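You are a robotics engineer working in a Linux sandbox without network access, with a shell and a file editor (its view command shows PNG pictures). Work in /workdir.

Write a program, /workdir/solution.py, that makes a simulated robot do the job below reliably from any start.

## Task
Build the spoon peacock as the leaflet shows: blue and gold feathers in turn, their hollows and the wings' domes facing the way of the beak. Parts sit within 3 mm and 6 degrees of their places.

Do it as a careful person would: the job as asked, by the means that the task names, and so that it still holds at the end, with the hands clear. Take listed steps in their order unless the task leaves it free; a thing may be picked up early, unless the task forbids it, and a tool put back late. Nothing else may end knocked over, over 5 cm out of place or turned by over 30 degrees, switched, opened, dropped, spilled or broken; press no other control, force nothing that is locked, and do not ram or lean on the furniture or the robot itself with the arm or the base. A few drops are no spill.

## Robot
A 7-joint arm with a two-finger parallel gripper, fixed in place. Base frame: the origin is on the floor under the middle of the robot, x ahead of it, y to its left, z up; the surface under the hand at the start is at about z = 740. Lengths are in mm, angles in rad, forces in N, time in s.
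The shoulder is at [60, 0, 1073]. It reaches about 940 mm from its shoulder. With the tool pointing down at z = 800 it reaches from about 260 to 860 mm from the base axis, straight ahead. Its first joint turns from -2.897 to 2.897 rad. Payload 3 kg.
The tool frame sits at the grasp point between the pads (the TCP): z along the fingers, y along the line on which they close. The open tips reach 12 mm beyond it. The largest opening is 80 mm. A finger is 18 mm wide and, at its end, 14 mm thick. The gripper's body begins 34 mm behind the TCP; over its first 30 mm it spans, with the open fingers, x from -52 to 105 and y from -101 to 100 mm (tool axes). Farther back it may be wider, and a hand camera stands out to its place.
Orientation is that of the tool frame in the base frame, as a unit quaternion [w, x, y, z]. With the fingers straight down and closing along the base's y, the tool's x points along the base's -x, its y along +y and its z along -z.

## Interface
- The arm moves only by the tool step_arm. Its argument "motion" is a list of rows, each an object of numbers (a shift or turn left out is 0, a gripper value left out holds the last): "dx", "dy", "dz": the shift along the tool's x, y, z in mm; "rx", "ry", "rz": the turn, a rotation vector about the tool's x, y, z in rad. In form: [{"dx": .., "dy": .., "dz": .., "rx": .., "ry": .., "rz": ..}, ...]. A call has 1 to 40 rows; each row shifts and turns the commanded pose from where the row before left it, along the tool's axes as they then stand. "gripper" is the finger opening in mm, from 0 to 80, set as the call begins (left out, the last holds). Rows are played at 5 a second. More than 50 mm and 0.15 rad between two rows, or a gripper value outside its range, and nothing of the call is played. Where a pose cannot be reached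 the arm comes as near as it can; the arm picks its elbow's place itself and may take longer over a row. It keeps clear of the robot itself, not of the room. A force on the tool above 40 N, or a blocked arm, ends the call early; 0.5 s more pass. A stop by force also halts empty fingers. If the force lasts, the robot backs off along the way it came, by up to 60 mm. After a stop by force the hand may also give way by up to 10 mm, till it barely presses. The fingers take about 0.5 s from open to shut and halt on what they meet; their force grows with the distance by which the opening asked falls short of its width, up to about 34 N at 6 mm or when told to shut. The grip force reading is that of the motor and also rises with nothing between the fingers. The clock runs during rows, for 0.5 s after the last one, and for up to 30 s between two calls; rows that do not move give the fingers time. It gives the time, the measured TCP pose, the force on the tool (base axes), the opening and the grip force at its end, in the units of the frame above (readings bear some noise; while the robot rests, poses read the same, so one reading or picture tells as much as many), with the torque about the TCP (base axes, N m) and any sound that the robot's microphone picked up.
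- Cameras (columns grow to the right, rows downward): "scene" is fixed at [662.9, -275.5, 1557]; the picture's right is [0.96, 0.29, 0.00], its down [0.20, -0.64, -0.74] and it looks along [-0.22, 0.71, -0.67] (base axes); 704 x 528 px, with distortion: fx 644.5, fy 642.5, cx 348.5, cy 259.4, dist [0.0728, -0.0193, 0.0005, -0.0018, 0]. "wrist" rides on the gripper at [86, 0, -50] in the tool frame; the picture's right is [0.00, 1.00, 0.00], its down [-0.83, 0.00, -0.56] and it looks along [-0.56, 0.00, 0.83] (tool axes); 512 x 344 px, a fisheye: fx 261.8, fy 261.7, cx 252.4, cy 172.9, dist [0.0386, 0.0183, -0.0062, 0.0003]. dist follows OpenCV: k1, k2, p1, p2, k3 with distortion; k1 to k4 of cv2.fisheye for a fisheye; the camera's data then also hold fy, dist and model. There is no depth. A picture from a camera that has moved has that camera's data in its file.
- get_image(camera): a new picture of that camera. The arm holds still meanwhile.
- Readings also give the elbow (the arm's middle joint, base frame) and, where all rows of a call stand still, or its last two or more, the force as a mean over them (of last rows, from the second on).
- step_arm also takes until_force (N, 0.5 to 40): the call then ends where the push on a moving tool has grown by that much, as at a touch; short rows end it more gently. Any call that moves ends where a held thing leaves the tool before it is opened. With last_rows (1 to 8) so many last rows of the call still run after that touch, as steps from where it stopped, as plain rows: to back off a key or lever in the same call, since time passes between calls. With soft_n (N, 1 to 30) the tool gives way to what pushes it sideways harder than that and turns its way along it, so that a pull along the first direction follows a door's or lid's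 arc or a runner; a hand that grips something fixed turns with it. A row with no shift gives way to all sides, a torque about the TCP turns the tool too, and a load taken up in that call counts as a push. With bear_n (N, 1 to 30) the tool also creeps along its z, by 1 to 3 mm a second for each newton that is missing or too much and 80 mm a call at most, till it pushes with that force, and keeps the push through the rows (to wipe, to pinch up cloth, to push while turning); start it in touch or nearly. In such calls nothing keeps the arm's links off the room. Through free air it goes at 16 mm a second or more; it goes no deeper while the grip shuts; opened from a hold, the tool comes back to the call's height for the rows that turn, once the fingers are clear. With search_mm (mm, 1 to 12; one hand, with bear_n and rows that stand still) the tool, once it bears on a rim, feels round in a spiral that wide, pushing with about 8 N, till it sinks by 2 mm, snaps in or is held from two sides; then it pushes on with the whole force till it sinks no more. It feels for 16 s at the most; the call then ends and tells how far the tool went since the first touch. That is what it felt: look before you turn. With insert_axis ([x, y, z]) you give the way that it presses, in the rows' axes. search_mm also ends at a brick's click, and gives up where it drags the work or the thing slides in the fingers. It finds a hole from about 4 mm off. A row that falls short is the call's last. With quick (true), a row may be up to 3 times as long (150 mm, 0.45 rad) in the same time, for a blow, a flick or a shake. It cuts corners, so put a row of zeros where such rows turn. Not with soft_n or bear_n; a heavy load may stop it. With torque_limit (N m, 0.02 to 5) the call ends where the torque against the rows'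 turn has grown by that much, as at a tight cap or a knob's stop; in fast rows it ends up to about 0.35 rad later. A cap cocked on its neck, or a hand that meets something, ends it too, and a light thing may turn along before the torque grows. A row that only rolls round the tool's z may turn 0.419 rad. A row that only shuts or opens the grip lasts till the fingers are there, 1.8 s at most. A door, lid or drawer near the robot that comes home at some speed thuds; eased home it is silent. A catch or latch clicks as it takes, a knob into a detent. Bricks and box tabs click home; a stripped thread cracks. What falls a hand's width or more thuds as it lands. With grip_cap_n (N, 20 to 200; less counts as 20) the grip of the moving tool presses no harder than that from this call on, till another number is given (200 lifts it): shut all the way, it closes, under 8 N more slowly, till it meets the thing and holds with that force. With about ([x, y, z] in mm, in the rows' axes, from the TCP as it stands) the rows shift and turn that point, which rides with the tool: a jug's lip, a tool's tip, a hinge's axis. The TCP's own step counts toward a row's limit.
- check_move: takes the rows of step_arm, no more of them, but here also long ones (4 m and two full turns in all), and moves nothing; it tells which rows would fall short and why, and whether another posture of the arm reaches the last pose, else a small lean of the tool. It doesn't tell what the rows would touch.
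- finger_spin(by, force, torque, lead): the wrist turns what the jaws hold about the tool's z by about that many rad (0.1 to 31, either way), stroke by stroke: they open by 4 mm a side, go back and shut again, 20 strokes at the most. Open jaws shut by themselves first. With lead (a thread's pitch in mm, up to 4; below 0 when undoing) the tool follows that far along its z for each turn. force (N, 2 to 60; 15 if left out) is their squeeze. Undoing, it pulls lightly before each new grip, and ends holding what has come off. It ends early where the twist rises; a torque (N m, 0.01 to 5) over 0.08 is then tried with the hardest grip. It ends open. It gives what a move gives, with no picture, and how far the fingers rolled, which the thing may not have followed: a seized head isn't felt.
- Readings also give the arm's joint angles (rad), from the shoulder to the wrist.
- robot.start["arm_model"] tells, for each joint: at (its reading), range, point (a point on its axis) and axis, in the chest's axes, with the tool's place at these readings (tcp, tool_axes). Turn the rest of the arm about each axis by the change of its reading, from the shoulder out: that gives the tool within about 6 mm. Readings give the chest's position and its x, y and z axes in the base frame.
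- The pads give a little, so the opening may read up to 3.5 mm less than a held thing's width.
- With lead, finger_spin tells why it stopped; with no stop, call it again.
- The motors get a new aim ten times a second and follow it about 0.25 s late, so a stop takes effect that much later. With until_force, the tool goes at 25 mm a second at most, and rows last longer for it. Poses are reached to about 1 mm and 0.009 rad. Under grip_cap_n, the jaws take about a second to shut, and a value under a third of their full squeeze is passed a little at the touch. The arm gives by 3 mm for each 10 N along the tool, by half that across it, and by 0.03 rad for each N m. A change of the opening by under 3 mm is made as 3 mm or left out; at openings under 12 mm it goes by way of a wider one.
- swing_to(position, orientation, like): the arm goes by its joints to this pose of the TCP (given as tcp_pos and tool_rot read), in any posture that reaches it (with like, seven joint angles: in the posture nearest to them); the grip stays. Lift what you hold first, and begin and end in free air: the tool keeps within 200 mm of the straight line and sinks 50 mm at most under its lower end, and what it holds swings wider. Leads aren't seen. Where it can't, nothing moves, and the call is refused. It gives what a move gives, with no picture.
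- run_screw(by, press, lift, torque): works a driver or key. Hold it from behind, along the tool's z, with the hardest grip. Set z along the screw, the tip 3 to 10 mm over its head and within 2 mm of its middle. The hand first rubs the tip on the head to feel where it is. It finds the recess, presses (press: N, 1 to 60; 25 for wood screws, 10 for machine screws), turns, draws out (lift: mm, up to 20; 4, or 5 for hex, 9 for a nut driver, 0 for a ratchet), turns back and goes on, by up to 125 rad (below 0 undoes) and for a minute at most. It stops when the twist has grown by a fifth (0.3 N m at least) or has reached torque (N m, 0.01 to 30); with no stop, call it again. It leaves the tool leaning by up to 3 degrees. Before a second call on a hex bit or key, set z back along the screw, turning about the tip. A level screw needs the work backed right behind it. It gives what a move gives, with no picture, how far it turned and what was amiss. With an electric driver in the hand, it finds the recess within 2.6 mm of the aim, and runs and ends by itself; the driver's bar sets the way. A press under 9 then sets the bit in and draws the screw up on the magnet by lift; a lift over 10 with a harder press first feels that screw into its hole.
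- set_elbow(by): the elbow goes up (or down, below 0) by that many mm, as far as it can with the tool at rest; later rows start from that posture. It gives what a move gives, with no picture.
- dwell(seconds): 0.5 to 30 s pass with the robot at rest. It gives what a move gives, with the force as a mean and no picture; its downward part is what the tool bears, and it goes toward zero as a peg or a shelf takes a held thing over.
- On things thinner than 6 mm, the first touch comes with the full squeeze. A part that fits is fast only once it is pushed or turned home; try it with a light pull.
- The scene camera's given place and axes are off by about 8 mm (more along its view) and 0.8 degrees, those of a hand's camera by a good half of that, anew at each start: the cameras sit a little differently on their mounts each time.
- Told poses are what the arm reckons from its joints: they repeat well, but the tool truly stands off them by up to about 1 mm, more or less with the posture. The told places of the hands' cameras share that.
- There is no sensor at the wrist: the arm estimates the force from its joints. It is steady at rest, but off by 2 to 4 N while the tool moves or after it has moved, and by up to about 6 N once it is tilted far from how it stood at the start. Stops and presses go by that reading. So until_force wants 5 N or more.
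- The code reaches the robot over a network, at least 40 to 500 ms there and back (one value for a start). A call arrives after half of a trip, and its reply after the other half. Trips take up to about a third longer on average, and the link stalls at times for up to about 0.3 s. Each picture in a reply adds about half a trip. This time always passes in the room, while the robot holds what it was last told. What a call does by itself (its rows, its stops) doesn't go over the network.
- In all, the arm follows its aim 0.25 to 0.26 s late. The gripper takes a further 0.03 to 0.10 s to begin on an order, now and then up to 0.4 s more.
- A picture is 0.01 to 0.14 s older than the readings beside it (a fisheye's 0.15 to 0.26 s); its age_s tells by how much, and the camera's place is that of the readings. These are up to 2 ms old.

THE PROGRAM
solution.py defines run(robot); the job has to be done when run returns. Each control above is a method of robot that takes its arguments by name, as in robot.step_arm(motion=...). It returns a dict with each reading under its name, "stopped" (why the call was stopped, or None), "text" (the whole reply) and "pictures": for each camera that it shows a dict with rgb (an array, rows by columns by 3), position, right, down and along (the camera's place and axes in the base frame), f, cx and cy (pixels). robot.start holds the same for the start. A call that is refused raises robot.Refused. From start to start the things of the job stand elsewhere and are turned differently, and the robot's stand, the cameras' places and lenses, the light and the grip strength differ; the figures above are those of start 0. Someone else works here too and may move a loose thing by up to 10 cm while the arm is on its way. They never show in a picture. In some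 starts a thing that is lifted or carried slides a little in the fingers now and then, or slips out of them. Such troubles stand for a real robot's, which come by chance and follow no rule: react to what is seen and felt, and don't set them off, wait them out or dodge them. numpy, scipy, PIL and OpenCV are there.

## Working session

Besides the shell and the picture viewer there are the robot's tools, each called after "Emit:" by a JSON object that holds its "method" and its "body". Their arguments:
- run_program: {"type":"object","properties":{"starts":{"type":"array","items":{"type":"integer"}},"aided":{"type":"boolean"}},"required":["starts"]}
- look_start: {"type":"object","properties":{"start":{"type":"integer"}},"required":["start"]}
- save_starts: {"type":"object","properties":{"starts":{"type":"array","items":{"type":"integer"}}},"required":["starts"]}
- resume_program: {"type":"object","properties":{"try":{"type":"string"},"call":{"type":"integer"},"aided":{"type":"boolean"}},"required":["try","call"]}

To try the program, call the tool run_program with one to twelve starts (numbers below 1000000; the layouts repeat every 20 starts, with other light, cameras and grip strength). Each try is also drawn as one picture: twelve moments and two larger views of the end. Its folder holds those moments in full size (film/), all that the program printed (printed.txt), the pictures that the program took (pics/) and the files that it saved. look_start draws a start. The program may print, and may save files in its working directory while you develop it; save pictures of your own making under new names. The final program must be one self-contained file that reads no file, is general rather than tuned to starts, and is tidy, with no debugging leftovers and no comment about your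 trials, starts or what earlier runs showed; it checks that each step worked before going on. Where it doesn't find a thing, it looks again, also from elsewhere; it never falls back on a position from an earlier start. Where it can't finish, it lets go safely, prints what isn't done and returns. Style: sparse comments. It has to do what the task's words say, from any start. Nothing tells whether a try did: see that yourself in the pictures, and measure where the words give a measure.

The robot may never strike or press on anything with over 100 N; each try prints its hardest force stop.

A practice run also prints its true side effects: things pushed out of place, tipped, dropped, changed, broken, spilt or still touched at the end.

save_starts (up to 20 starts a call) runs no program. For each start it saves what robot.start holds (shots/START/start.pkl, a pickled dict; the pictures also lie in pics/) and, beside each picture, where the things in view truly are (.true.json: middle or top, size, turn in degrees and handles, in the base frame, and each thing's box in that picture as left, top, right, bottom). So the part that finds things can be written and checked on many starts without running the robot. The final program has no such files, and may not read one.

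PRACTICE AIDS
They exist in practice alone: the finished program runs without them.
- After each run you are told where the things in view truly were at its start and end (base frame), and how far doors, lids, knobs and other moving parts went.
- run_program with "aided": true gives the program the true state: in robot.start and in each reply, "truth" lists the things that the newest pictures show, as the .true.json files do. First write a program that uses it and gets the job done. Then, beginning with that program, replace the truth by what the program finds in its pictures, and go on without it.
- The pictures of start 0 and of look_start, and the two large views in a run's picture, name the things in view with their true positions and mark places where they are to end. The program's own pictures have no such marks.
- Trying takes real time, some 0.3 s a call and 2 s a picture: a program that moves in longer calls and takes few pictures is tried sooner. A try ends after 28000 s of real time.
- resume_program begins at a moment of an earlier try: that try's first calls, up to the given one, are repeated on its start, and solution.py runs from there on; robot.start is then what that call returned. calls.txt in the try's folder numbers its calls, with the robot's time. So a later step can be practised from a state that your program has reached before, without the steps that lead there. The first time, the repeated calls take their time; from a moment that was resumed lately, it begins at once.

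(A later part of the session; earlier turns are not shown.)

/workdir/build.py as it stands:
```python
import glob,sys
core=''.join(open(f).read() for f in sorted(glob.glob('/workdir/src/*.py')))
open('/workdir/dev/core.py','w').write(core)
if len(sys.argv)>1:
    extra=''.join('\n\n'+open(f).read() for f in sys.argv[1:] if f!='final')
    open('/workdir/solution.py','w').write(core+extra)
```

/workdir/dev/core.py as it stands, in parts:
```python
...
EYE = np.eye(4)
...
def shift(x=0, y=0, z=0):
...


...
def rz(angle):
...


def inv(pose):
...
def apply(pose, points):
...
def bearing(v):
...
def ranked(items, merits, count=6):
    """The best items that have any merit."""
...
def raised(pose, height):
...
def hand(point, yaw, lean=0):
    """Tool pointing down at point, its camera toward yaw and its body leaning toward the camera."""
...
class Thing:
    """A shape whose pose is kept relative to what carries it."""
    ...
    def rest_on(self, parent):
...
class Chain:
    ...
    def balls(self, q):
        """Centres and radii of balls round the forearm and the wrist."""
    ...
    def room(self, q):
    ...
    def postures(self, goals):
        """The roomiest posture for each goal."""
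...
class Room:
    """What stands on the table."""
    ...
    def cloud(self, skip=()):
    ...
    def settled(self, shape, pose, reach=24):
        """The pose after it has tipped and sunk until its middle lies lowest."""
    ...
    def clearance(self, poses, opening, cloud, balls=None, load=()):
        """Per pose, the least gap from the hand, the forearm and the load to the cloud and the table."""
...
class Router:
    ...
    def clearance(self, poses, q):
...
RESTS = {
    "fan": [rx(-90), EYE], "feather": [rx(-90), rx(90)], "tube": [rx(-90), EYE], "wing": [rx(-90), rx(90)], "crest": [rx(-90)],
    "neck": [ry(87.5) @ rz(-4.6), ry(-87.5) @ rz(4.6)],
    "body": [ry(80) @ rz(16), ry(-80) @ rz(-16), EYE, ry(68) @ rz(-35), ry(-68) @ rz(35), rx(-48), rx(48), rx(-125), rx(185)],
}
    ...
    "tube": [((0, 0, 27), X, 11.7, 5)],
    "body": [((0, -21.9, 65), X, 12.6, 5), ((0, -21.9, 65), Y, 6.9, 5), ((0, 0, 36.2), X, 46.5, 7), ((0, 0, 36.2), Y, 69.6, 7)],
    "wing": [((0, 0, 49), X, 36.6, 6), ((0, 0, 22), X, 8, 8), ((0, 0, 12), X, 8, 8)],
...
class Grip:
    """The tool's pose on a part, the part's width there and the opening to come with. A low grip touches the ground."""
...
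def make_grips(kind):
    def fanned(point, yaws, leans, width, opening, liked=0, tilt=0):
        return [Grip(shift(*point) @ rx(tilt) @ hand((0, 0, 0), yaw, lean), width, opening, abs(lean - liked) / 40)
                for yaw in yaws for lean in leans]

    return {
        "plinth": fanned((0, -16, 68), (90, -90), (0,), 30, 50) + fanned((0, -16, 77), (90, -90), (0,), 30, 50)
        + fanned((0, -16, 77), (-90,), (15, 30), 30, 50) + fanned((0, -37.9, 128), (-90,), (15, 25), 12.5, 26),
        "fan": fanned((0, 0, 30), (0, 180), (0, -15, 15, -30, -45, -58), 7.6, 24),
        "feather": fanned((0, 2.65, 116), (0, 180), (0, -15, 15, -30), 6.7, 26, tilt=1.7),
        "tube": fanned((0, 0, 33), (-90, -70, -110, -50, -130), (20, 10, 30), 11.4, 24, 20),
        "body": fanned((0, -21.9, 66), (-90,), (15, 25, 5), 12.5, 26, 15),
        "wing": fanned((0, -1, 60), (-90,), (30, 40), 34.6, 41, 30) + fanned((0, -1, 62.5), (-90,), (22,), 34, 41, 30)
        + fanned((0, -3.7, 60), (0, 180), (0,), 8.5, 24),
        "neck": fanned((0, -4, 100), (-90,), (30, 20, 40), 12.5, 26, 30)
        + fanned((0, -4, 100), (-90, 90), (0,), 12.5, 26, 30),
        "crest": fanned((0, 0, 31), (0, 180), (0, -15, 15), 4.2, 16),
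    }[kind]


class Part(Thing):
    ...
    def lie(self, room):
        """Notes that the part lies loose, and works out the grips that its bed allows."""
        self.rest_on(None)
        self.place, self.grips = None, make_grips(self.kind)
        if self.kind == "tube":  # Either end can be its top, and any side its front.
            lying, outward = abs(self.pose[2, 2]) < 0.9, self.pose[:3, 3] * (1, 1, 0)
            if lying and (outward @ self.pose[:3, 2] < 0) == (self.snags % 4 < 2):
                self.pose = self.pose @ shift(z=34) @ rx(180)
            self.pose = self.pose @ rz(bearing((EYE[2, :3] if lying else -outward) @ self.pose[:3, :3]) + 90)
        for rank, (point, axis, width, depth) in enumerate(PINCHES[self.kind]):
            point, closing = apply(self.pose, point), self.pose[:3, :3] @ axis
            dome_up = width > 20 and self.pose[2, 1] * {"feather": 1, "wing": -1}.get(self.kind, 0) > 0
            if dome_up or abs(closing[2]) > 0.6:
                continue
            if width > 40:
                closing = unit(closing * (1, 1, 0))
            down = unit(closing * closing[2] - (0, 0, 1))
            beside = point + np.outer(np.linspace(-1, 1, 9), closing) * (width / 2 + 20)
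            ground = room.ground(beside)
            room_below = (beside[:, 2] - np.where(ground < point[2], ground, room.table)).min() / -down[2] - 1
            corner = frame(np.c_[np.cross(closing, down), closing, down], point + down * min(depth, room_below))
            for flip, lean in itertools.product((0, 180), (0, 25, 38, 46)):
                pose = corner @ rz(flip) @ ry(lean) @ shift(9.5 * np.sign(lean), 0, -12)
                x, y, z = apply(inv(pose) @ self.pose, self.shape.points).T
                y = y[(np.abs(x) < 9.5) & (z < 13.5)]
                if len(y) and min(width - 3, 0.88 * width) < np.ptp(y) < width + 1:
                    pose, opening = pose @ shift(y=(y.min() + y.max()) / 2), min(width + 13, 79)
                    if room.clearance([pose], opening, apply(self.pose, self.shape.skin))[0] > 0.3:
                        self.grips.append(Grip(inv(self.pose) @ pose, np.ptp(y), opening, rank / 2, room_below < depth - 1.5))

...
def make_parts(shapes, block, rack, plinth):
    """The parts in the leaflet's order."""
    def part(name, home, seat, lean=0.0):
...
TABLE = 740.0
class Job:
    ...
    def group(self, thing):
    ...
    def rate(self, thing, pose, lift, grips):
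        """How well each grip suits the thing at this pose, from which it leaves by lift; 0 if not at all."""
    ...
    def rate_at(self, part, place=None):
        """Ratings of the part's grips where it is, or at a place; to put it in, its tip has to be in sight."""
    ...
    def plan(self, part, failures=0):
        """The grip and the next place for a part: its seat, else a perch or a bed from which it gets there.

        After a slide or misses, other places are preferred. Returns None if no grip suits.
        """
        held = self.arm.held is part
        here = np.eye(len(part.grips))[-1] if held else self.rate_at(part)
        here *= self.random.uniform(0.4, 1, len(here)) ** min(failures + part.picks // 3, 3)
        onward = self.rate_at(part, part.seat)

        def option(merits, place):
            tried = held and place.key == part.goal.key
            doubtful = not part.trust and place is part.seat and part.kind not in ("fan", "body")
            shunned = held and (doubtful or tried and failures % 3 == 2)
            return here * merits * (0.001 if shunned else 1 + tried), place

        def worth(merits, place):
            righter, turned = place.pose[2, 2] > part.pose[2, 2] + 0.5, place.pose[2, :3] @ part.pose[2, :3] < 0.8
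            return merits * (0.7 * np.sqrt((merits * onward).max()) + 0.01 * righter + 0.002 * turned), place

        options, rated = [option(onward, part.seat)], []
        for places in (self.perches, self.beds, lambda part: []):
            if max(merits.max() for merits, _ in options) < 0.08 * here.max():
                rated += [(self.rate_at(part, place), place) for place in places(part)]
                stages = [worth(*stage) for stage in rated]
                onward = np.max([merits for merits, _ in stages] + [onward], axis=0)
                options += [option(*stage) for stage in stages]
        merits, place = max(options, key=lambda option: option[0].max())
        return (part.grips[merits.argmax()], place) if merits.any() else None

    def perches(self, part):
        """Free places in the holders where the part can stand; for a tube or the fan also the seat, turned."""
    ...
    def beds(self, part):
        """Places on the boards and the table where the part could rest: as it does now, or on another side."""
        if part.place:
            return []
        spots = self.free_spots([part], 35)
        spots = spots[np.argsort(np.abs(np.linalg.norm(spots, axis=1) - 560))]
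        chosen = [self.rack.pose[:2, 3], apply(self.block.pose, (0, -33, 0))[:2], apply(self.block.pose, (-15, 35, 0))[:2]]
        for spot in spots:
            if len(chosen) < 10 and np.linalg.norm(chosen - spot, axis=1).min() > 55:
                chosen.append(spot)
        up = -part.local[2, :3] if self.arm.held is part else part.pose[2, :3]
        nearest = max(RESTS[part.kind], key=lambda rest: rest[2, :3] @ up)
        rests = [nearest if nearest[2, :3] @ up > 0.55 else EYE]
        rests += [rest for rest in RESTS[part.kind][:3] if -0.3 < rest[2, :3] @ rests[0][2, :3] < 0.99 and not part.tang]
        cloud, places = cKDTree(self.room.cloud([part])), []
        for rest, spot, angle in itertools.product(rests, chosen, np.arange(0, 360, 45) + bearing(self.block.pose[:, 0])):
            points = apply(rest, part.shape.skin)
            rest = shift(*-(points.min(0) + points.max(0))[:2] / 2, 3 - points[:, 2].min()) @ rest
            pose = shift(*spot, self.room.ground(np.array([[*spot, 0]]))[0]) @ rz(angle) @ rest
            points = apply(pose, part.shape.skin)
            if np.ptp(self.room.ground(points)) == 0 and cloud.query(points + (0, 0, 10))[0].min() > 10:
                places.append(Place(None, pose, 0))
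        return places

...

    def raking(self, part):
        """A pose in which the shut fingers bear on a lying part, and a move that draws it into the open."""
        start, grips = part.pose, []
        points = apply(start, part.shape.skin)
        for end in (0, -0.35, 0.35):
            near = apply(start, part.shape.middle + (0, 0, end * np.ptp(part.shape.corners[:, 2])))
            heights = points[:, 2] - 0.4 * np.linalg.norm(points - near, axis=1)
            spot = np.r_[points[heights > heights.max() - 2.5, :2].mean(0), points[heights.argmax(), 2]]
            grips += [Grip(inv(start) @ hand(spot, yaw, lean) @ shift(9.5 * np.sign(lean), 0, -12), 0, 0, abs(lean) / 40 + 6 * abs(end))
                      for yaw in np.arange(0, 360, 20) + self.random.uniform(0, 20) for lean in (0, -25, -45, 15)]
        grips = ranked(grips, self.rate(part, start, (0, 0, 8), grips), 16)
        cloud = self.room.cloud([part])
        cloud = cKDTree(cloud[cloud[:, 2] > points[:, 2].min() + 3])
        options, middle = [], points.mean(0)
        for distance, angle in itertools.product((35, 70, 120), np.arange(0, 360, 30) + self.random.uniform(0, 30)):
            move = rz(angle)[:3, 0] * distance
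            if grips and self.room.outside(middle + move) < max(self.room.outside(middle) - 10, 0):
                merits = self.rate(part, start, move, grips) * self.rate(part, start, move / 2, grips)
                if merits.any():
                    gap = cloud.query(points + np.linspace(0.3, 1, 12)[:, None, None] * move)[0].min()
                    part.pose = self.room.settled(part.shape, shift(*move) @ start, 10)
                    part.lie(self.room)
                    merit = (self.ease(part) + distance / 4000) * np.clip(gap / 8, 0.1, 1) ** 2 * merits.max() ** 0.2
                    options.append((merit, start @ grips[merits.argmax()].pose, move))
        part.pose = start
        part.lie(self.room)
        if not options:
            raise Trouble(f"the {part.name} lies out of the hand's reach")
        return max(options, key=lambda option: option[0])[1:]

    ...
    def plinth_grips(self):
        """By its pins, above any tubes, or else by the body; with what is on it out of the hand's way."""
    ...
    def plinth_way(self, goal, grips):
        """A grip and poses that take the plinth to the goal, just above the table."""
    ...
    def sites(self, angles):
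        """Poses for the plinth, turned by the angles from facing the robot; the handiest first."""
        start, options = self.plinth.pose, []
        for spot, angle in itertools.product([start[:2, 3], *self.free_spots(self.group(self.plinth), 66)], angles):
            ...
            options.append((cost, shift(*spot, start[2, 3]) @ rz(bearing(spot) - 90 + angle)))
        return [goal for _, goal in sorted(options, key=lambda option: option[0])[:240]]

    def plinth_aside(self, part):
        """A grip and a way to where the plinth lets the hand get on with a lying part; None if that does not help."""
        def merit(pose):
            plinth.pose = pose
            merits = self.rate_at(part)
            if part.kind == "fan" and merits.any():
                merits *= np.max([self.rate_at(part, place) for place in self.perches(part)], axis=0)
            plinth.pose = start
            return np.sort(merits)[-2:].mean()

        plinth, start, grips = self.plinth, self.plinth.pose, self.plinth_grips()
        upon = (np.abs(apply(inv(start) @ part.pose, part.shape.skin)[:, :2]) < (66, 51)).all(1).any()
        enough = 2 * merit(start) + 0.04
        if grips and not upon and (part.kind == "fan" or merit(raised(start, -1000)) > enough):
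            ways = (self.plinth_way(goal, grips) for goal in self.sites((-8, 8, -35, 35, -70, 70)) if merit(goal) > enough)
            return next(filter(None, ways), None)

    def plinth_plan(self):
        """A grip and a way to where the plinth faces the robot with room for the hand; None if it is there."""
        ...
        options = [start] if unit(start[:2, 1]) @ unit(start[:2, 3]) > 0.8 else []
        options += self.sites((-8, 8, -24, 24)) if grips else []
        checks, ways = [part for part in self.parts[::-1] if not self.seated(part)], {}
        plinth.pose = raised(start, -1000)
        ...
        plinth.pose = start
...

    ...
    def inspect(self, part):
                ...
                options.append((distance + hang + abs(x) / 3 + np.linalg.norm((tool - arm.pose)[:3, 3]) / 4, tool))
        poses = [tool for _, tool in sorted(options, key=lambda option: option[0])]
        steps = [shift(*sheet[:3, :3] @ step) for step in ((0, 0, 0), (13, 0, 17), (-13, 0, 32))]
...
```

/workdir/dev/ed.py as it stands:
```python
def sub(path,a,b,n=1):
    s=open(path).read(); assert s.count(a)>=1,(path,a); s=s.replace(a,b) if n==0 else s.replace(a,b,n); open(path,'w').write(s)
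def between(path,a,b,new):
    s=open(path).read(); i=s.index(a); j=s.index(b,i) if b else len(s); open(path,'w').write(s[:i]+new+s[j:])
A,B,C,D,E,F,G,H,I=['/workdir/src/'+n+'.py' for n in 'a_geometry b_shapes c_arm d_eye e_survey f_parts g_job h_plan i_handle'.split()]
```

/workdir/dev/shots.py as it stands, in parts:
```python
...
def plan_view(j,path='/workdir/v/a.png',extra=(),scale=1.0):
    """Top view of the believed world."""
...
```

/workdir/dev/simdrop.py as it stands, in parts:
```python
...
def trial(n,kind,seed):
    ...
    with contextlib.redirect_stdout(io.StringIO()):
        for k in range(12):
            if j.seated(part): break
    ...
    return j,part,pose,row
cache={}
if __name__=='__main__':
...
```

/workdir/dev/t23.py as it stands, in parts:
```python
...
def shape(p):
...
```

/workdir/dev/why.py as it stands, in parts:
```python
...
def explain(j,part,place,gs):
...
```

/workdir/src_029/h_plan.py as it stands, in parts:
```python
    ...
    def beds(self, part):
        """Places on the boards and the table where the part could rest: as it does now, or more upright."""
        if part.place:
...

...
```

View /workdir/v/a.png

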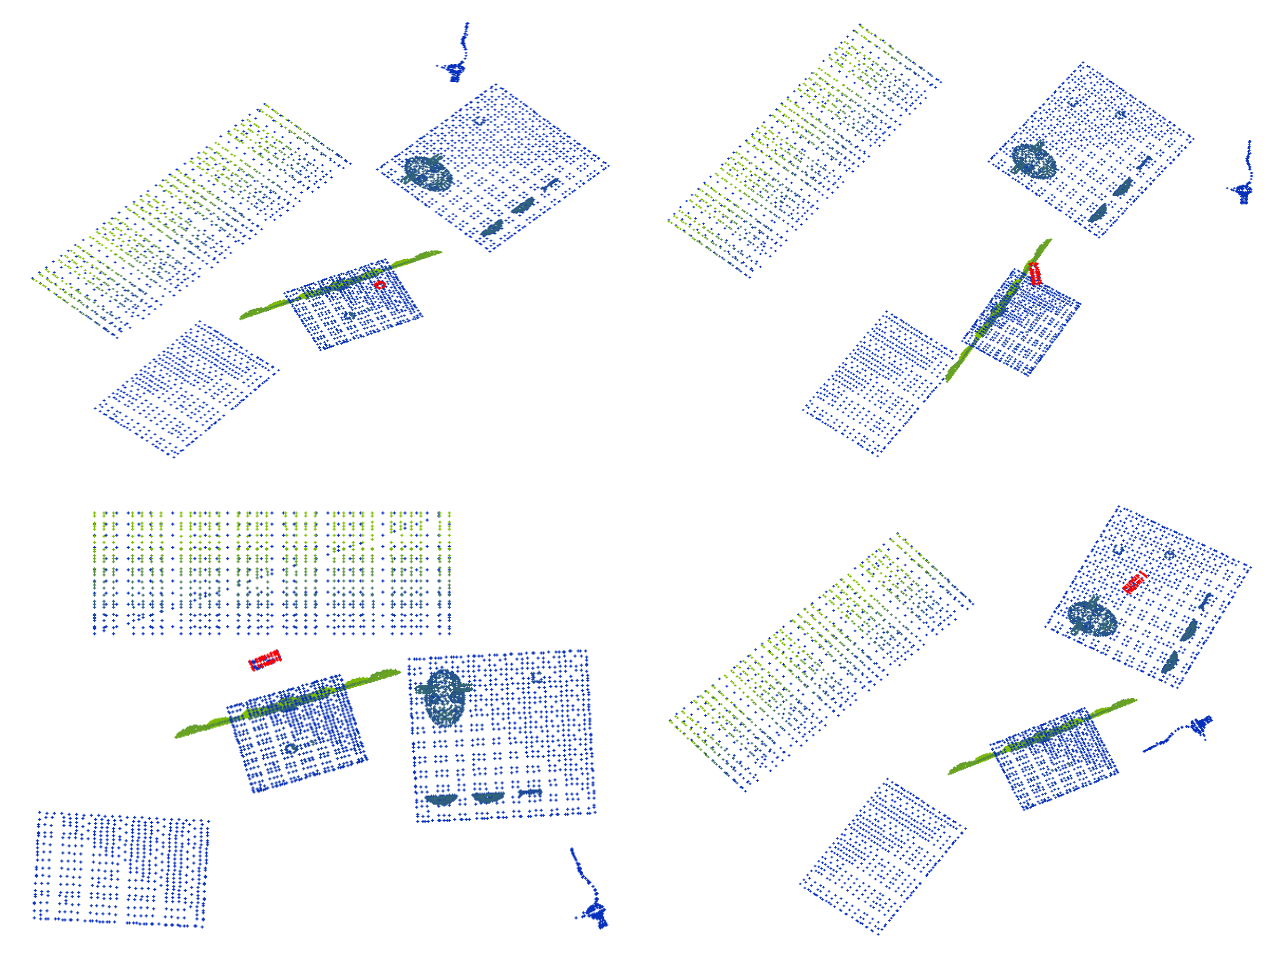

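```bash
cd /workdir; PYTHONPATH=dev python - <<'E'
from ed import *
sub(F,'(-90, -70, -110, -50, -130), (20, 10, 30), 11.4','(-90, -70, -110, -50, -130), (20, 10, 30, 45), 11.4')
between(H,'    def raking','        cloud = self.room.cloud([part])\n        cloud = cKDTree','''    def touches(self, part, ends):
        """Poses in which the shut fingers bear on a lying part, so far from its middle toward its ends."""
        points, grips = apply(part.pose, part.shape.skin), []
        for end in ends:
            near = apply(part.pose, part.shape.middle + (0, 0, end * np.ptp(part.shape.corners[:, 2])))
            heights = points[:, 2] - 0.4 * np.linalg.norm(points - near, axis=1)
            spot = np.r_[points[heights > heights.max() - 2.5, :2].mean(0), points[heights.argmax(), 2]]
            for yaw, lean in itertools.product(np.arange(0, 360, 20) + self.random.uniform(0, 20), (0, -25, -45, 15)):
                pose = hand(spot, yaw, lean) @ shift(9.5 * np.sign(lean), 0, -12)
                grips.append(Grip(inv(part.pose) @ pose, 0, 0, abs(lean) / 40 + 6 * abs(end)))
        return grips

    def raking(self, part):
        """A pose in which the shut fingers bear on a lying part, and a move that draws it into the open."""
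        start, points, grips = part.pose, apply(part.pose, part.shape.skin), self.touches(part, (0, -0.35, 0.35))
        grips = ranked(grips, self.rate(part, start, (0, 0, 8), grips), 16)
''')
between(H,'        def merit(pose):','        if grips and not upon','''        def merit(pose):
            plinth.pose = pose
            merits = self.rate_at(part)
            if part.kind == "fan" and merits.any():
                merits *= np.max([self.rate_at(part, place) for place in self.perches(part)], axis=0)
            merits = np.r_[merits, 0.15 * self.rate(part, part.pose, (0, 0, 8), touches)]
            plinth.pose = start
            return np.sort(merits)[-2:].mean()

        plinth, start, grips, touches = self.plinth, self.plinth.pose, self.plinth_grips(), self.touches(part, [0])[::3]
        upon = (np.abs(apply(inv(start) @ part.pose, part.shape.middle)[:2]) < (70, 55)).all()
        enough = 1.5 * merit(start) + 0.04
''')
E
python build.py; cd dev; export OMP_NUM_THREADS=1 OPENBLAS_NUM_THREADS=1
(timeout 570 python simdrop.py tube,body 1 0 14 18 2 4 6 8 10 12 16 >a.txt 2>&1 & timeout 570 python simdrop.py body,crest 1 1 3 5 7 9 11 13 15 17 19 > b.txt 2>&1; wait); cat a.txt b.txt
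```

```text
0 tu BAD [45 17 43] RAKE !the tube lies out of t@raking! RAKE !the tube lies out of t@raking! RAKE !the tube lies out of t@raking! RAKE !the tube lies out of t@raking! RAKE
0 bo ok  [147  11  24] pl bo6>b bo2
14 tu ok  [ 53 -84  28] pl RAKE tu26 !no clear way was found@insert! !no clear way was found@insert!>T tu26
14 bo ok  [88 87 30] RAKE bo4>b bo2
18 tu BAD [-9 97  6] RAKE !the tube lies out of t@raking! RAKE !the tube lies out of t@raking! RAKE !the tube lies out of t@raking! RAKE !the tube lies out of t@raking! RAKE
18 bo ok  [161 -53  58] bo7
2 tu ok  [149 -90  16] pl tu25>b tu4
2 bo BAD [-54 166  24] RAKE pl bo8>T RAKE bo4>b
4 tu ok  [ 199 -163   36] tu1
4 bo BAD [167 -10  27] bo4>T bo3>T bo6>T bo7>T bo3>T bo4>T bo5>T bo6>T bo4>T
6 tu ok  [ 27 -37  33] RAKE tu25
6 bo ok  [143 -77  30] bo0
8 tu ok  [202 -69  26] RAKE tu25>p
8 bo ok  [185 -28  44] RAKE bo3>T bo0
1 bo ok  [ 112 -101   44] pl bo4>T RAKE bo4>T bo7
1 cr ok  [  74 -198    2] cr11
3 bo ok  [ 43 -51  51] bo4>T RAKE bo4>T bo7
3 cr ok  [ 297 -135   21] cr12
5 bo ok  [137 -16  30] bo14
5 cr ok  [222 -43  22] cr20
7 bo BAD [136 -79  29] pl RAKE pl RAKE
7 cr ok  [264 129  22] cr13
9 bo BAD [307 -22  24] RAKE
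9 cr BAD [-43 -26  30] RAKE !the crest lies out of @raking! RAKE !the crest lies out of @raking! RAKE !the crest lies out of @raking! RAKE !the crest lies out of @raking! RAKE
11 bo ok  [ 62 -26  51] RAKE bo5>T RAKE bo3>T bo7
11 cr ok  [ 64 -25  30] RAKE cr13
13 bo ok  [184 140  47] RAKE bo7
13 cr ok  [379  98  22] cr11
```

```bash
cd /workdir/dev; cat > t58.py <<'E'
from simdrop import *
from shots import plan_view
from why import explain
def case(a,steps=0):
    n,kind,s=a.split(':'); n=int(n); import simdrop
    simdrop.STEPS=steps
    j,part,pose,row=trial(n,kind,n*100+int(s)+len(kind)); print(a,row)
    if not steps: part.pose=pose; part.lie(j.room)
    if part not in j.room.things: j.room.things.append(part)
    return j,part
if __name__=='__main__':
  ims=[]
  for a in sys.argv[1:]:
    j,part=case(a); pose=part.pose
    print('here',j.rate_at(part).round(2),'r',np.hypot(*pose[:2,3]).round(),'up',pose[2,:3])
    im=plan_view(j,extra=[apply(pose,part.shape.skin)],scale=.8); ims.append(cv2.resize(im,(640,480)))
    if part.kind=='tube' and pose[2,2]>.9: explain(j,part,None,range(3,20,4))
  cv2.imwrite('../v/a.png',np.vstack([np.hstack((ims+ims[:1])[k:k+2]) for k in range(0,len(ims),2)]))
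E
sed -i 's/for k in range(12):/for k in range(STEPS):/; s/^cache={}/cache={}; STEPS=12/' simdrop.py
python t58.py 0:tube:1 2:body:1 4:body:1 7:body:1 9:body:1 9:crest:1
```

```text
0:tube:1 []
here [0. 0. 0. 0. 0. 0. 0. 0. 0. 0. 0. 0. 0. 0. 0. 0. 0. 0. 0. 0. 0. 0. 0. 0. 0. 0. 0. 0.] r 568.0 up [0. 0. 1.]
  3 w11 lean45 gap [ 0.26 13.62] arm [0.26] room [-1. -1.] sight 0.11
  7 w11 lean45 gap [ 0.   11.79] arm [0.] room [-1. -1.] sight 0.11
  11 w11 lean45 gap [0.   3.29] arm [0.] room [0.3  0.19] sight 0.11
  15 w11 lean45 gap [0. 0.] arm [0.] room [0.72 0.6 ] sight 0.11
  19 w11 lean45 gap [0.   5.92] arm [0.] room [ 0.01 -1.  ] sight 0.11
2:body:1 []
here [0. 0. 0. 0. 0. 0.] r 667.0 up [-0.94  0.29  0.2 ]
4:body:1 []
here [0.   0.   0.   0.   0.57 0.57 0.56 0.   0.  ] r 729.0 up [ 0.78 -0.54  0.33]
7:body:1 []
here [0. 0. 0. 0. 0. 0. 0. 0. 0. 0. 0. 0. 0. 0.] r 639.0 up [-0.   -0.82 -0.57]
9:body:1 []
here [0.   0.   0.   0.57 0.57 0.57] r 509.0 up [0.94 0.28 0.2 ]
9:crest:1 []
here [0. 0. 0. 0. 0. 0. 0. 0. 0. 0. 0. 0. 0. 0. 0. 0. 0. 0. 0. 0. 0. 0.] r 604.0 up [ 0.   -1.    0.03]
```

View /workdir/v/a.png

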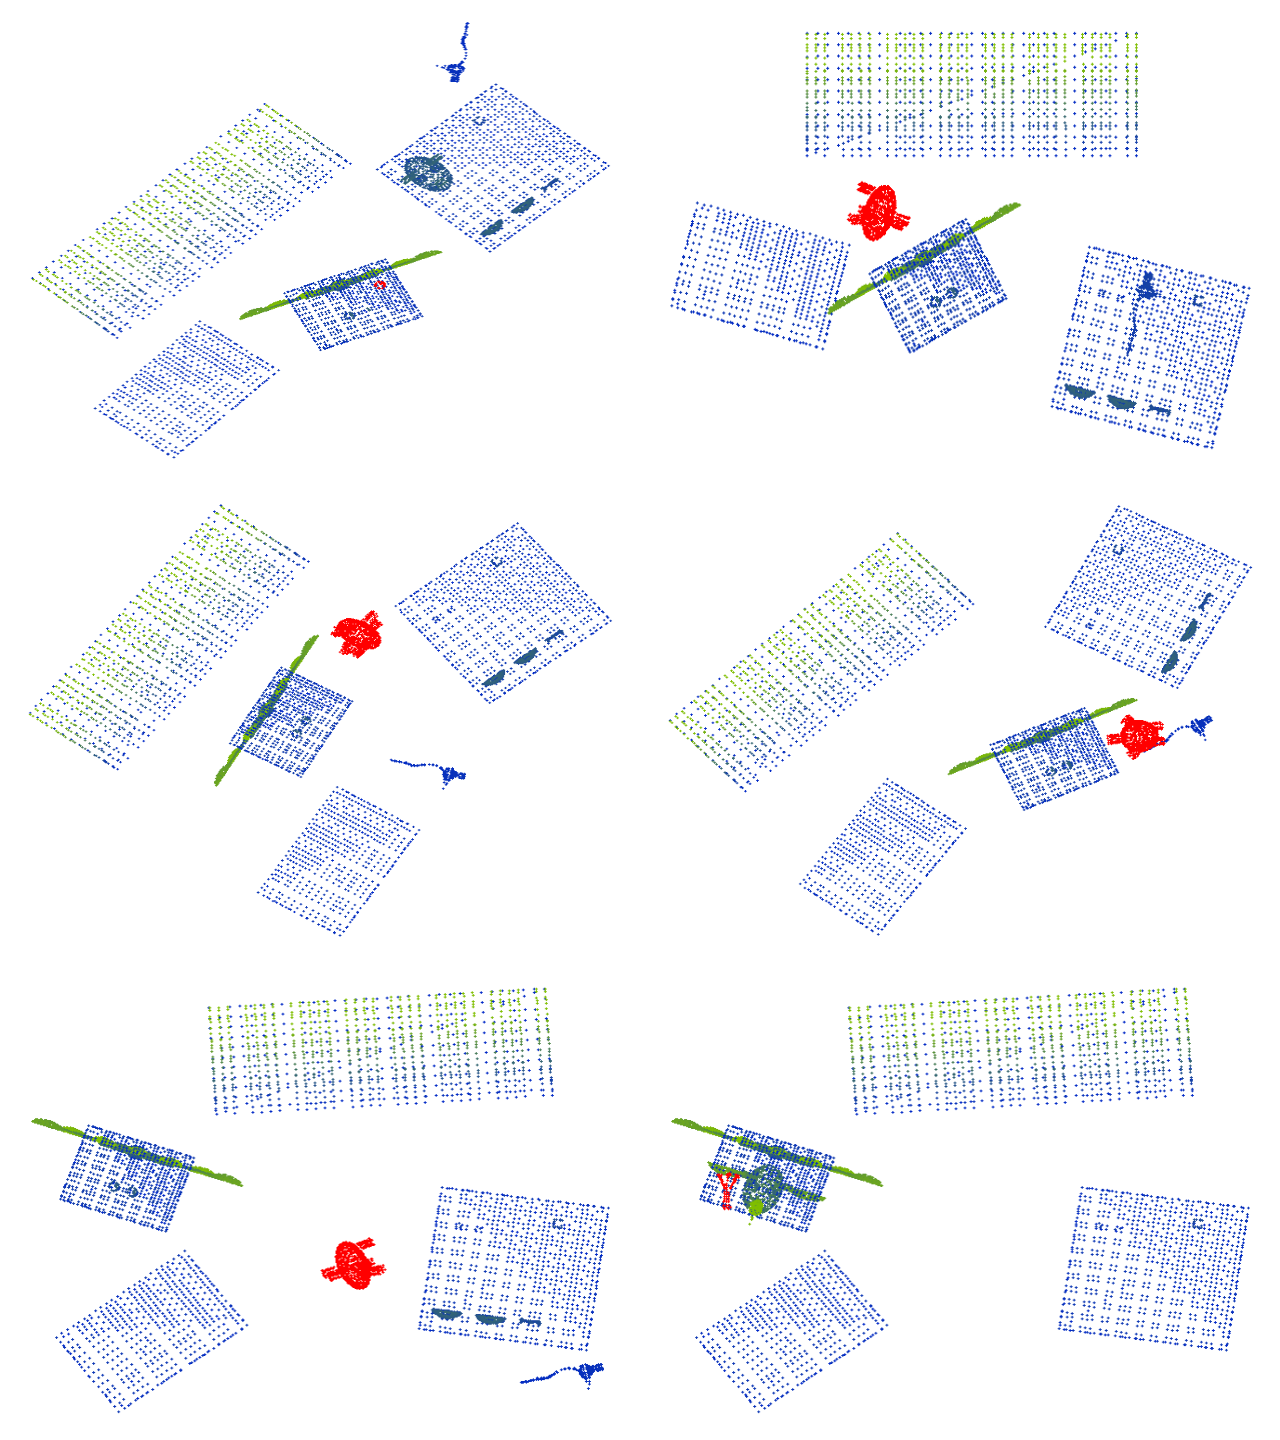

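```bash
cd /workdir; PYTHONPATH=dev python - <<'E'
from ed import *
sub(F,'''    "body": [((0, -21.9, 65), X, 12.6, 5), ((0, -21.9, 65), Y, 6.9, 5), ((0, 0, 36.2), X, 46.5, 7), ((0, 0, 36.2), Y, 69.6, 7)],''',
'''    "body": [((0, -21.9, 65), X, 12.6, 5), ((24.8, 12.1, 59), Y, 6.9, 5), ((-24.8, 12.1, 59), Y, 6.9, 5),
             ((0, -21.9, 65), Y, 6.9, 5), ((0, 0, 36.2), X, 46.5, 7), ((0, 0, 36.2), Y, 69.6, 7)],''')
sub(F,'y = y[(np.abs(x) < 9.5) & (z < 13.5)]','y = y[(np.abs(x) < 9.5) & (np.abs(y) < width / 2 + 8) & (z < 13.5)]')
sub(H,'(0, -25, -45, 15)):','(0, -25, -45, -60, 15)):')
between(H,'        plinth, start, grips, touches =','    def plinth_plan','''        plinth, start, grips, touches = self.plinth, self.plinth.pose, self.plinth_grips(), self.touches(part, [0])[::2]
        upon = (np.abs(apply(inv(start) @ part.pose, part.shape.middle)[:2]) < (70, 55)).all()
        part.rest_on(plinth if upon else None)
        enough = 1.5 * merit(start) + 0.03
        if grips and (upon or part.kind == "fan" or merit(raised(start, -1000)) > enough):
            ways = (self.plinth_way(goal, grips) for goal in self.sites((-8, 8, -35, 35, -70, 70)) if merit(goal) > enough)
            return next(filter(None, ways), None)

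''')
E
python build.py; cd dev; cat > t59.py <<'E'
from sim import *
room=Room(740.)
P=make_parts(S,*[Thing(n,S[n]) for n in('block','rack','plinth')]); part=next(p for p in P if p.kind==sys.argv[1])
n=len(make_grips(part.kind))
def bed(rest):
    return room.settled(part.shape,shift(600,0,800)@rest,12)
for i,rest in enumerate(RESTS[part.kind]):
    part.parent=None; part.pose=bed(rest); part.lie(room); out=[]
    for g in part.grips[n:]:
        T=part.pose@g.pose
        ok=[k for k,r in enumerate(RESTS[part.kind]) if k!=i and room.clearance([raised(bed(r),3)@g.pose],g.opening,np.zeros((1,3)))[0]>.3]
        if room.clearance([T],g.opening,np.zeros((1,3)))[0]>.3: out.append(f'p{g.cost*2:.0f}w{g.width:.0f}l{np.degrees(np.arccos(-T[2,2])):.0f}>'+''.join(map(str,ok)))
    print(i,part.pose[2,:3].round(2),*out)
E
python t59.py body
```

```text
0 [-0.94  0.28  0.2 ] p2w7l16>3 p2w7l30>3 p2w7l41>23 p2w7l48>23 p2w7l16>23 p2w7l30>3 p2w7l41>3 p2w7l48>3 p3w7l48>235 p5w68l25> p5w68l38> p5w68l46>
1 [0.94 0.28 0.2 ] p1w7l16>24 p1w7l30>4 p1w7l41>4 p1w7l48>4 p1w7l16>4 p1w7l30>4 p1w7l41>24 p1w7l48>24 p3w7l48>245 p5w68l25> p5w68l38> p5w68l46>
2 [ 0. -0.  1.] p0w13l0>56 p0w13l25>56 p0w13l38>5 p0w13l46>5 p0w13l0>5 p0w13l25>56 p0w13l38>56 p0w13l46>56 p1w7l0>6 p1w7l25>46 p1w7l38>14 p1w7l46>14 p1w7l0>16 p1w7l25>6 p1w7l38> p1w7l46> p2w7l0>06 p2w7l25>6 p2w7l38> p2w7l46> p2w7l0>6 p2w7l25>36 p2w7l38>03 p2w7l46>03 p3w7l0>5 p3w7l25>45 p3w7l38>45 p3w7l46>145 p3w7l0>5 p3w7l25>35 p3w7l38>35 p3w7l46>035 p5w69lnan> p5w69l25> p5w69l38> p5w69l46>1 p5w69lnan> p5w69l25> p5w69l38> p5w69l46>0
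3 [-0.77 -0.54  0.33] p2w7l33>0 p2w7l40>02 p2w7l48>02 p2w7l54>02 p2w7l33>02 p2w7l40>02 p2w7l48>0 p2w7l54>0 p3w7l48>025 p3w7l54>025 p5w65l0> p5w65l25> p5w65l0>2 p5w64l25> p5w63l38> p5w63l46>
4 [ 0.77 -0.54  0.33] p1w7l33>12 p1w7l40>12 p1w7l48>1 p1w7l54>1 p1w7l33>1 p1w7l40>12 p1w7l48>12 p1w7l54>12 p3w7l48>125 p3w7l54>125 p5w65l0>2 p5w64l25> p5w63l38> p5w63l46> p5w65l0> p5w65l25>
5 [ 0.   -0.74  0.67] p0w13l0>2 p0w13l25>2 p0w13l38>2 p0w13l46>27 p0w13l0>2 p0w13l25>2 p0w13l38>2 p0w13l46>2 p4w46l38> p4w46l46>7 p4w46l38>2 p4w46l46>2
6 [0.   0.74 0.67] p0w13l0>2 p0w13l25>2 p0w13l38>2 p0w13l46>25 p0w13l0>25 p0w13l25>2 p4w47l46>
7 [ 0.   -0.82 -0.57] p0w13l0>5 p0w13l25> p0w13l0> p4w46lnan> p4w46l25>8 p4w46l38>8 p4w46l46>8 p4w46lnan>8 p4w46l25>8 p4w46l38> p4w46l46>5
8 [ 0.   -0.09 -1.  ] p4w46lnan>7 p4w46l25> p4w46l38> p4w46l46> p4w46lnan> p4w46l25>7 p4w46l38>7 p4w46l46>7 p5w69lnan> p5w69l38> p5w69l46> p5w69lnan> p5w69l38> p5w69l46>/workdir/dev/t59.py:12: RuntimeWarning: invalid value encountered in arccos
  if room.clearance([T],g.opening,np.zeros((1,3)))[0]>.3: out.append(f'p{g.cost*2:.0f}w{g.width:.0f}l{np.degrees(np.arccos(-T[2,2])):.0f}>'+''.join(map(str,ok)))
```

```bash
cd /workdir; PYTHONPATH=dev python - <<'E'
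from ed import *
between(H,'        onward = self.rate_at(part, part.seat)','        merits, place = max(options','''        rated = [(self.rate_at(part, part.seat), part.seat)]
        onward = np.sqrt(rated[0][0])

        def option(merits, place):
            tried = held and place.key == part.goal.key
            doubtful = not part.trust and place is part.seat and part.kind not in ("fan", "body")
            shunned = held and (doubtful or tried and failures % 3 == 2)
            return here * merits * (0.001 if shunned else 1 + tried), place

        options = [option(*rated.pop())]
        for places in (self.perches, self.beds, lambda part: []):
            if max(merits.max() for merits, _ in options) < 0.08 * here.max():
                rated += [(self.rate_at(part, place), place) for place in places(part)]
                worths = [0.7 * (np.sqrt(merits) * onward).max() + 0.01 * (place.pose[2, 2] > part.pose[2, 2] + 0.3)
                          for merits, place in rated]
                for (merits, place), worth in zip(rated, worths):
                    onward = np.maximum(onward, worth * np.sqrt(merits))
                    options.append(option(worth * merits, place))
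''')
sub(H,'''        rated = [(self.rate_at(part, part.seat), part.seat)]
        onward = np.sqrt(rated[0][0])
''','''        direct = self.rate_at(part, part.seat)
''')
sub(H,'options = [option(*rated.pop())]','options, rated, onward = [option(direct, part.seat)], [], np.sqrt(direct)')
sub(H,'''RESTS[part.kind][:3] if -0.3 < rest[2, :3] @ rests[0][2, :3] < 0.99 and not part.tang]''','''RESTS[part.kind] if rest[2, 2] > rests[0][2, 2] + 0.3 and rest[2, :3] @ rests[0][2, :3] > -0.1]''')
sub(H,'''as it does now, or on another side."""''','''as it does now, or more upright."""''')
E
python build.py; cd dev; export OMP_NUM_THREADS=1 OPENBLAS_NUM_THREADS=1
(timeout 570 python simdrop.py body,tube 1 0 2 4 18 6 8 10 12 16 >a.txt 2>&1 & timeout 570 python simdrop.py crest,body 1 7 9 1 3 5 11 13 15 17 19 > b.txt 2>&1; wait); cat a.txt b.txt
```

```text
0 bo ok  [138  51  24] bo6>b bo0
0 tu ok  [ 39 -71  43] pl RAKE tu1
2 bo ok  [-25 115  24] RAKE bo3>T bo5>b bo0
2 tu ok  [149 -90  16] pl tu25>b tu4
4 bo ok  [167 -10  27] bo14>T bo8>b bo0
4 tu ok  [ 199 -163   36] tu1
18 bo ok  [161 -53  58] bo7
18 tu BAD [-9 97  6] RAKE !the tube lies out of t@raking! RAKE !the tube lies out of t@raking! RAKE !the tube lies out of t@raking! RAKE !the tube lies out of t@raking! RAKE
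6 bo ok  [143 -77  30] bo0
6 tu ok  [ 27 -37  33] RAKE tu25
8 bo ok  [185 -28  44] bo13>T bo4>T bo0
8 tu ok  [202 -69  26] RAKE tu25>p
10 bo ok  [76 84 27] RAKE bo15>T bo8>b bo2
10 tu ok  [ -8 -49  33] tu24>T tu20>p
12 bo ok  [147  66  29] bo13>T bo1
12 tu ok  [208  82  16] tu12>b tu8
16 bo ok  [230 -33  58] bo7
16 tu ok  [165 -42  16] tu1
7 cr ok  [264 129  22] cr13
7 bo ok  [123 -63  29] pl bo4>T bo3>T bo7
9 cr BAD [-43 -26  30] RAKE !the crest lies out of @raking! RAKE !the crest lies out of @raking! RAKE !the crest lies out of @raking! RAKE !the crest lies out of @raking! RAKE
9 bo ok  [307 -22  24] bo9>b bo0
1 cr ok  [  74 -198    2] cr11
1 bo ok  [129 -78  44] bo5>T bo7
3 cr ok  [ 297 -135   21] cr12
3 bo ok  [ 43 -51  51] bo3>T bo7>T bo7
5 cr ok  [222 -43  22] cr20
5 bo ok  [137 -16  30] bo14
11 cr ok  [ 64 -25  30] RAKE cr13
11 bo ok  [ 62 -26  51] bo5>T bo7
13 cr ok  [379  98  22] cr11
13 bo ok  [184 140  47] bo4>b bo2
15 cr ok  [281 168  16] cr7>T cr6
15 bo ok  [ 15 213  27] pl bo17>T bo12>b bo0
17 cr ok  [ 299 -187    2] cr16>T cr12
17 bo ok  [118 185  27] pl RAKE bo17>T bo12>b bo0
19 cr ok  [ 159 -182    2] RAKE !the crest lies out of @raking! RAKE cr13
19 bo ok  [ 87 -80  43] bo10>b bo2
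```

```bash
cd /workdir; cd dev; cat > t60.py <<'E'
from t58 import *
for a in sys.argv[1:]:
    j,part=case(a); T=j.touches(part,(0,-.35,.35)); pl=j.plinth; st=pl.pose
    cloud=j.room.cloud([part]); G=np.array([part.pose@g.pose for g in T])
    gap=j.room.clearance(G,0,cloud); print('touch gaps',np.sort(gap)[-8:],'rated',np.sort(j.rate(part,part.pose,(0,0,8),T))[-4:])
    for k in np.argsort(-gap)[:5]:
        q,room=j.arm.chain.postures(G[k:k+1]); print('  ',(st[:3,:3].T@G[k][:3,2]).round(2),gap[k].round(1),room.round(2),j.room.clearance(G[k:k+1],0,cloud,j.arm.chain.balls(q)))
    pl.pose=raised(st,-1000); print('free',np.sort(j.rate(part,part.pose,(0,0,8),T))[-4:]); pl.pose=st
    grips=j.plinth_grips(); S_=j.sites((-8,8,-35,35,-70,70)); print(len(grips),len(S_),sum(j.plinth_way(g,grips) is not None for g in S_[::4]))
E
python t60.py 18:tube:1 9:crest:1
```

```text
18:tube:1 []
touch gaps [0. 0. 0. 0. 0. 0. 0. 0.] rated [0. 0. 0. 0.]
   [ 0.25 -0.06 -0.97] 0.0 [0.36] [-38.37]
   [-0.  0. -1.] 0.0 [0.77] [-30.19]
   [-0.42 -0.04 -0.91] 0.0 [0.92] [-57.54]
   [ 0.  0. -1.] 0.0 [0.63] [-31.99]
   [-0.  0. -1.] 0.0 [1.] [-30.41]
free [0.76 0.84 1.   1.  ]
2 240 10
9:crest:1 []
touch gaps [0. 0. 0. 0. 0. 0. 0. 0.] rated [0. 0. 0. 0.]
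   [ 0.  0. -1.] 0.0 [0.68] [-20.99]
   [-0.22  0.36 -0.91] 0.0 [0.45] [-21.92]
   [-0.37  0.6  -0.71] 0.0 [-1.] [0.]
   [-0.46  0.74 -0.5 ] 0.0 [-1.] [0.]
   [ 0.14 -0.22 -0.97] 0.0 [0.61] [-39.99]
free [1. 1. 1. 1.]
0 240 0
```

```bash
cd /workdir; PYTHONPATH=dev python - <<'E'
from ed import *
sub(H,'key=lambda option: option[0])[:240]]','key=lambda option: option[0])]')
sub(H,'self.sites((-8, 8, -24, 24)) if','self.sites((-8, 8, -24, 24))[:240] if')
sub(H,'''            ways = (self.plinth_way(goal, grips) for goal in self.sites((-8, 8, -35, 35, -70, 70)) if merit(goal) > enough)
            return next(filter(None, ways), None)
''','''            sites = self.sites((-8, 8, -35, 35, -70, 70))
            ways = (self.plinth_way(goal, grips) for goal in sites[:100] + sites[100:1500:7] if merit(goal) > enough)
            return next(filter(None, ways), None)
''')
E
python build.py; cd dev; export OMP_NUM_THREADS=1 OPENBLAS_NUM_THREADS=1
(timeout 570 python simdrop.py tube 1 18 >a.txt 2>&1; timeout 500 python simdrop.py feather,wing 2 0 2 4 6 8 10 12 14 16 18 >>a.txt 2>&1 )& python lyings.py 028 029; wait; cat a.txt
```

```text
neck 64 right low: 0.66(46:275) 0.67(46:341) 0.68(46:225) 0.68(46:356) 0.68(57:15) | near: 0.77(57:555) 0.66(57:629) 0.64(57:552) 0.6(57:632) | wrong high: 0.6(57:504) 0.6(57:480) 0.57(57:585) 0.57(57:570) 0.53(57:655)
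fan 125 right low: 0.52(65:88) 0.78(61:28) 0.79(61:59) 0.81(71:34) 0.82(67:36) | near: 0.61(69:75) 0.61(66:51) 0.61(66:42) 0.6(66:64) 0.6(66:48) 0.59(69:78) 0.58(66:74) 0.58(66:39) 0.55(70:55) 0.53(65:85) 0.51(68:52) 0.5(70:58) 0.48(60:28) 0.44(69:222) | wrong high: 0.66(60:65) 0.61(69:155) 0.61(60:84) 0.59(69:178) 0.59(69:158)
feather 77 right low: 0.84(46:242) 0.85(46:272) 0.92(46:359) 0.98(46:353) 0.99(55:96) | near: 1.08(54:142) 1.06(54:197) 1.05(46:123) 1.04(55:99) 1.03(47:76) 1.0(55:88) 0.96(55:115) 0.91(46:222) 0.9(46:281) 0.85(46:257) 0.81(46:230) 0.79(57:216) 0.73(55:110) 0.6(46:338) | wrong high: 0.54(49:59) 0.51(46:302) 0.5(57:219) 0.49(46:316) 0.48(55:104)
tube 42 right low: 0.94(69:309) 0.97(69:405) 0.98(57:345) 0.98(69:258) 1.0(57:320) | near: 0.43(69:283) | wrong high: 0.7(42:145) 0.67(69:334) 0.63(69:337) 0.55(57:342) 0.52(69:374)
wing 23 right low: 0.81(57:431) 0.87(57:626) 0.89(57:614) 0.93(57:649) 1.0(66:202) | near: 0.55(57:608) | wrong high: 0.5(57:524) 0.48(57:518) 0.46(57:512) 0.45(66:218) 0.44(57:521)
crest 15 right low: 0.97(62:311) 0.99(62:306) 1.02(49:320) 1.04(49:317) 1.05(66:304) | near: 0.86(49:306) | wrong high:
body 11 right low: 0.68(66:139) 0.7(60:157) 0.72(62:155) 0.72(67:203) 0.72(67:206) | near: 0.5(68:103) 0.47(68:106) | wrong high: 0.69(68:135) 0.48(68:118) 0.46(68:121) 0.46(66:136) 0.45(68:112)
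18 tu BAD [-9 97  6] RAKE !the tube lies out of t@raking! RAKE !the tube lies out of t@raking! RAKE !the tube lies out of t@raking! RAKE !the tube lies out of t@raking! RAKE
0 fe ok  [-276 -130   22] fe10>b fe0
0 wi ok  [165  85   6] pl wi6>T wi9>r wi0
2 fe ok  [-100    0   15] fe19>T fe23>r fe4
2 wi ok  [ 67 -41  33] RAKE wi9>r wi0
4 fe ok  [-66 -38  30] RAKE fe11>b fe0
4 wi ok  [ 188 -272    3] wi6>T wi9
6 fe ok  [ -81 -159   22] RAKE fe9>T fe10>b fe2
6 wi ok  [ 131 -122    3] wi9
8 fe ok  [-48  36  30] fe13>T fe11>b fe0
8 wi ok  [ 219 -105   23] wi15>T wi9
10 fe ok  [-128   98   22] fe14>b fe4
10 wi ok  [ 166 -187   23] wi12>T wi9>r wi0
12 fe ok  [-138  -37   21] pl fe18
12 wi ok  [145 -71   3] pl wi7>T wi9
14 fe ok  [-119   66   17] pl fe10>b fe0
14 wi ok  [ 98 -75  28] pl RAKE wi9
16 fe ok  [-122   16   28] pl RAKE fe8>T fe15
16 wi ok  [ 111 -112    6] pl wi9>b wi0
18 fe ok  [-143   92    2] fe9>T fe10>r fe0
18 wi ok  [-25 110  33] pl RAKE wi10>T wi9>r wi0
```

```bash
cd /workdir/dev; cat > t61.py <<'E'
from t58 import *
j,part=case('18:tube:1'); T=j.touches(part,[0])[::2]; pl=j.plinth; st=pl.pose; grips=j.plinth_grips()
S_=j.sites((-8,8,-35,35,-70,70)); print(len(S_))
for g in S_[:1500:23]:
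    pl.pose=g; m=np.sort(j.rate(part,part.pose,(0,0,8),T))[-2:].mean(); pl.pose=st
    print((g-st)[:2,3].round(),round(bearing(g[:,0])-bearing(st[:,0])),round(m,2),j.plinth_way(g,grips) is not None,end=' | ')
E
python t61.py
```

```text
18:tube:1 []
618
[0. 0.] -16 0.0 True | [-40.   0.] -15 0.0 False | [-20. -20.] -45 0.0 False | [  0. -40.] -47 0.0 False | [ 20. -40.] 23 0.0 False | [20.  0.] 62 0.0 False | [-40.  60.] -36 0.0 False | [-40. 100.] -6 0.0 False | [ 40. -40.] -82 0.0 False | [ 0. 60.] 68 0.0 False | [-80.   0.] -15 0.0 False | [-60.   0.] 63 0.0 False | [  0. 100.] -69 0.0 False | [-80.   0.] 28 0.0 False | [  0. 120.] 73 0.26 False | [-20. 200.] 2 0.21 False | [ 40. 180.] -29 0.0 False | [-20. 220.] 20 0.63 False | [-80. -60.] 57 0.22 False | [-100.   20.] -74 0.0 False | [  0. 240.] 47 0.86 False | [-20. 220.] 82 0.86 False | [-120.  -60.] -48 0.0 False | [-140.  -40.] -2 0.86 False | [-140.  -60.] -48 0.86 False | [-160.  -60.] -21 0.86 False | [-180.    0.] 4 0.86 False | 
```

```bash
cd /workdir/dev; cat > t61.py <<'E'
from t58 import *
j,part=case('18:tube:1'); plinth=j.plinth; start=plinth.pose; grips=j.plinth_grips(); self=j
print(start[:3,3],[ (g.pose[:3,3],g.pose[2,2].round(2)) for g in grips])
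cloud = self.room.cloud(self.group(plinth))
low, tree = cloud[cloud[:, 2] < TABLE + 45], cKDTree(cloud)
top = np.vstack([apply(inv(start) @ t.pose, t.shape.skin[::4]) for t in self.group(plinth)[1:]] + [(0, 38, 68)])
for d in (0,40,80,120,160):
  for a in (0,-15):
    pose=shift(-d,0,0)@start@rz(a)
    g1=np.linalg.norm(np.maximum(np.abs(apply(inv(pose), low)[:, :2]) - (70, 55), 0), axis=1).min(); g2=tree.query(apply(pose, top), distance_upper_bound=40)[0].min() - 8
    P=np.array([pose@g.pose@s for g in grips for s in (EYE,shift(z=-45))]); q,room=self.arm.chain.postures(P)
    print(d,a,round(g1),round(g2,1),room.round(2),self.room.clearance(P,50,cloud).round())
print(j.arm.chain.low,j.arm.chain.high)
E
python t61.py
```

```text
18:tube:1 []
[591.93  90.99 740.  ] [(array([  0., -16.,  77.]), np.float64(-0.87)), (array([  0., -16.,  77.]), np.float64(-0.97))]
0 0 35 inf [0.19 0.24 0.11 0.27] [30. 30. 30. 30.]
0 -15 25 inf [0.19 0.25 0.12 0.28] [30. 30. 30. 30.]
40 0 50 inf [0.11 0.18 0.07 0.18] [30. 30. 30. 30.]
40 -15 38 inf [0.15 0.18 0.09 0.2 ] [30. 30. 30. 30.]
80 0 39 inf [0.04 0.12 0.19 0.11] [30. 30. 30. 30.]
80 -15 36 inf [0.14 0.12 0.17 0.16] [30. 30. 30. 30.]
120 0 27 inf [0.37 0.02 0.23 0.09] [30. 30. 30. 30.]
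120 -15 35 inf [0.14 0.04 0.22 0.18] [30. 30. 30. 30.]
160 0 23 inf [ 0.21 -1.    0.09  0.05] [30. 30. 30. 30.]
160 -15 33 inf [0.14 0.05 0.13 0.1 ] [30. 30. 30. 30.]
[-2.86 -1.73 -2.86  0.1  -2.86 -0.58 -3.65] [2.86 1.73 2.86 3.04 2.86 3.12 2.08]
```

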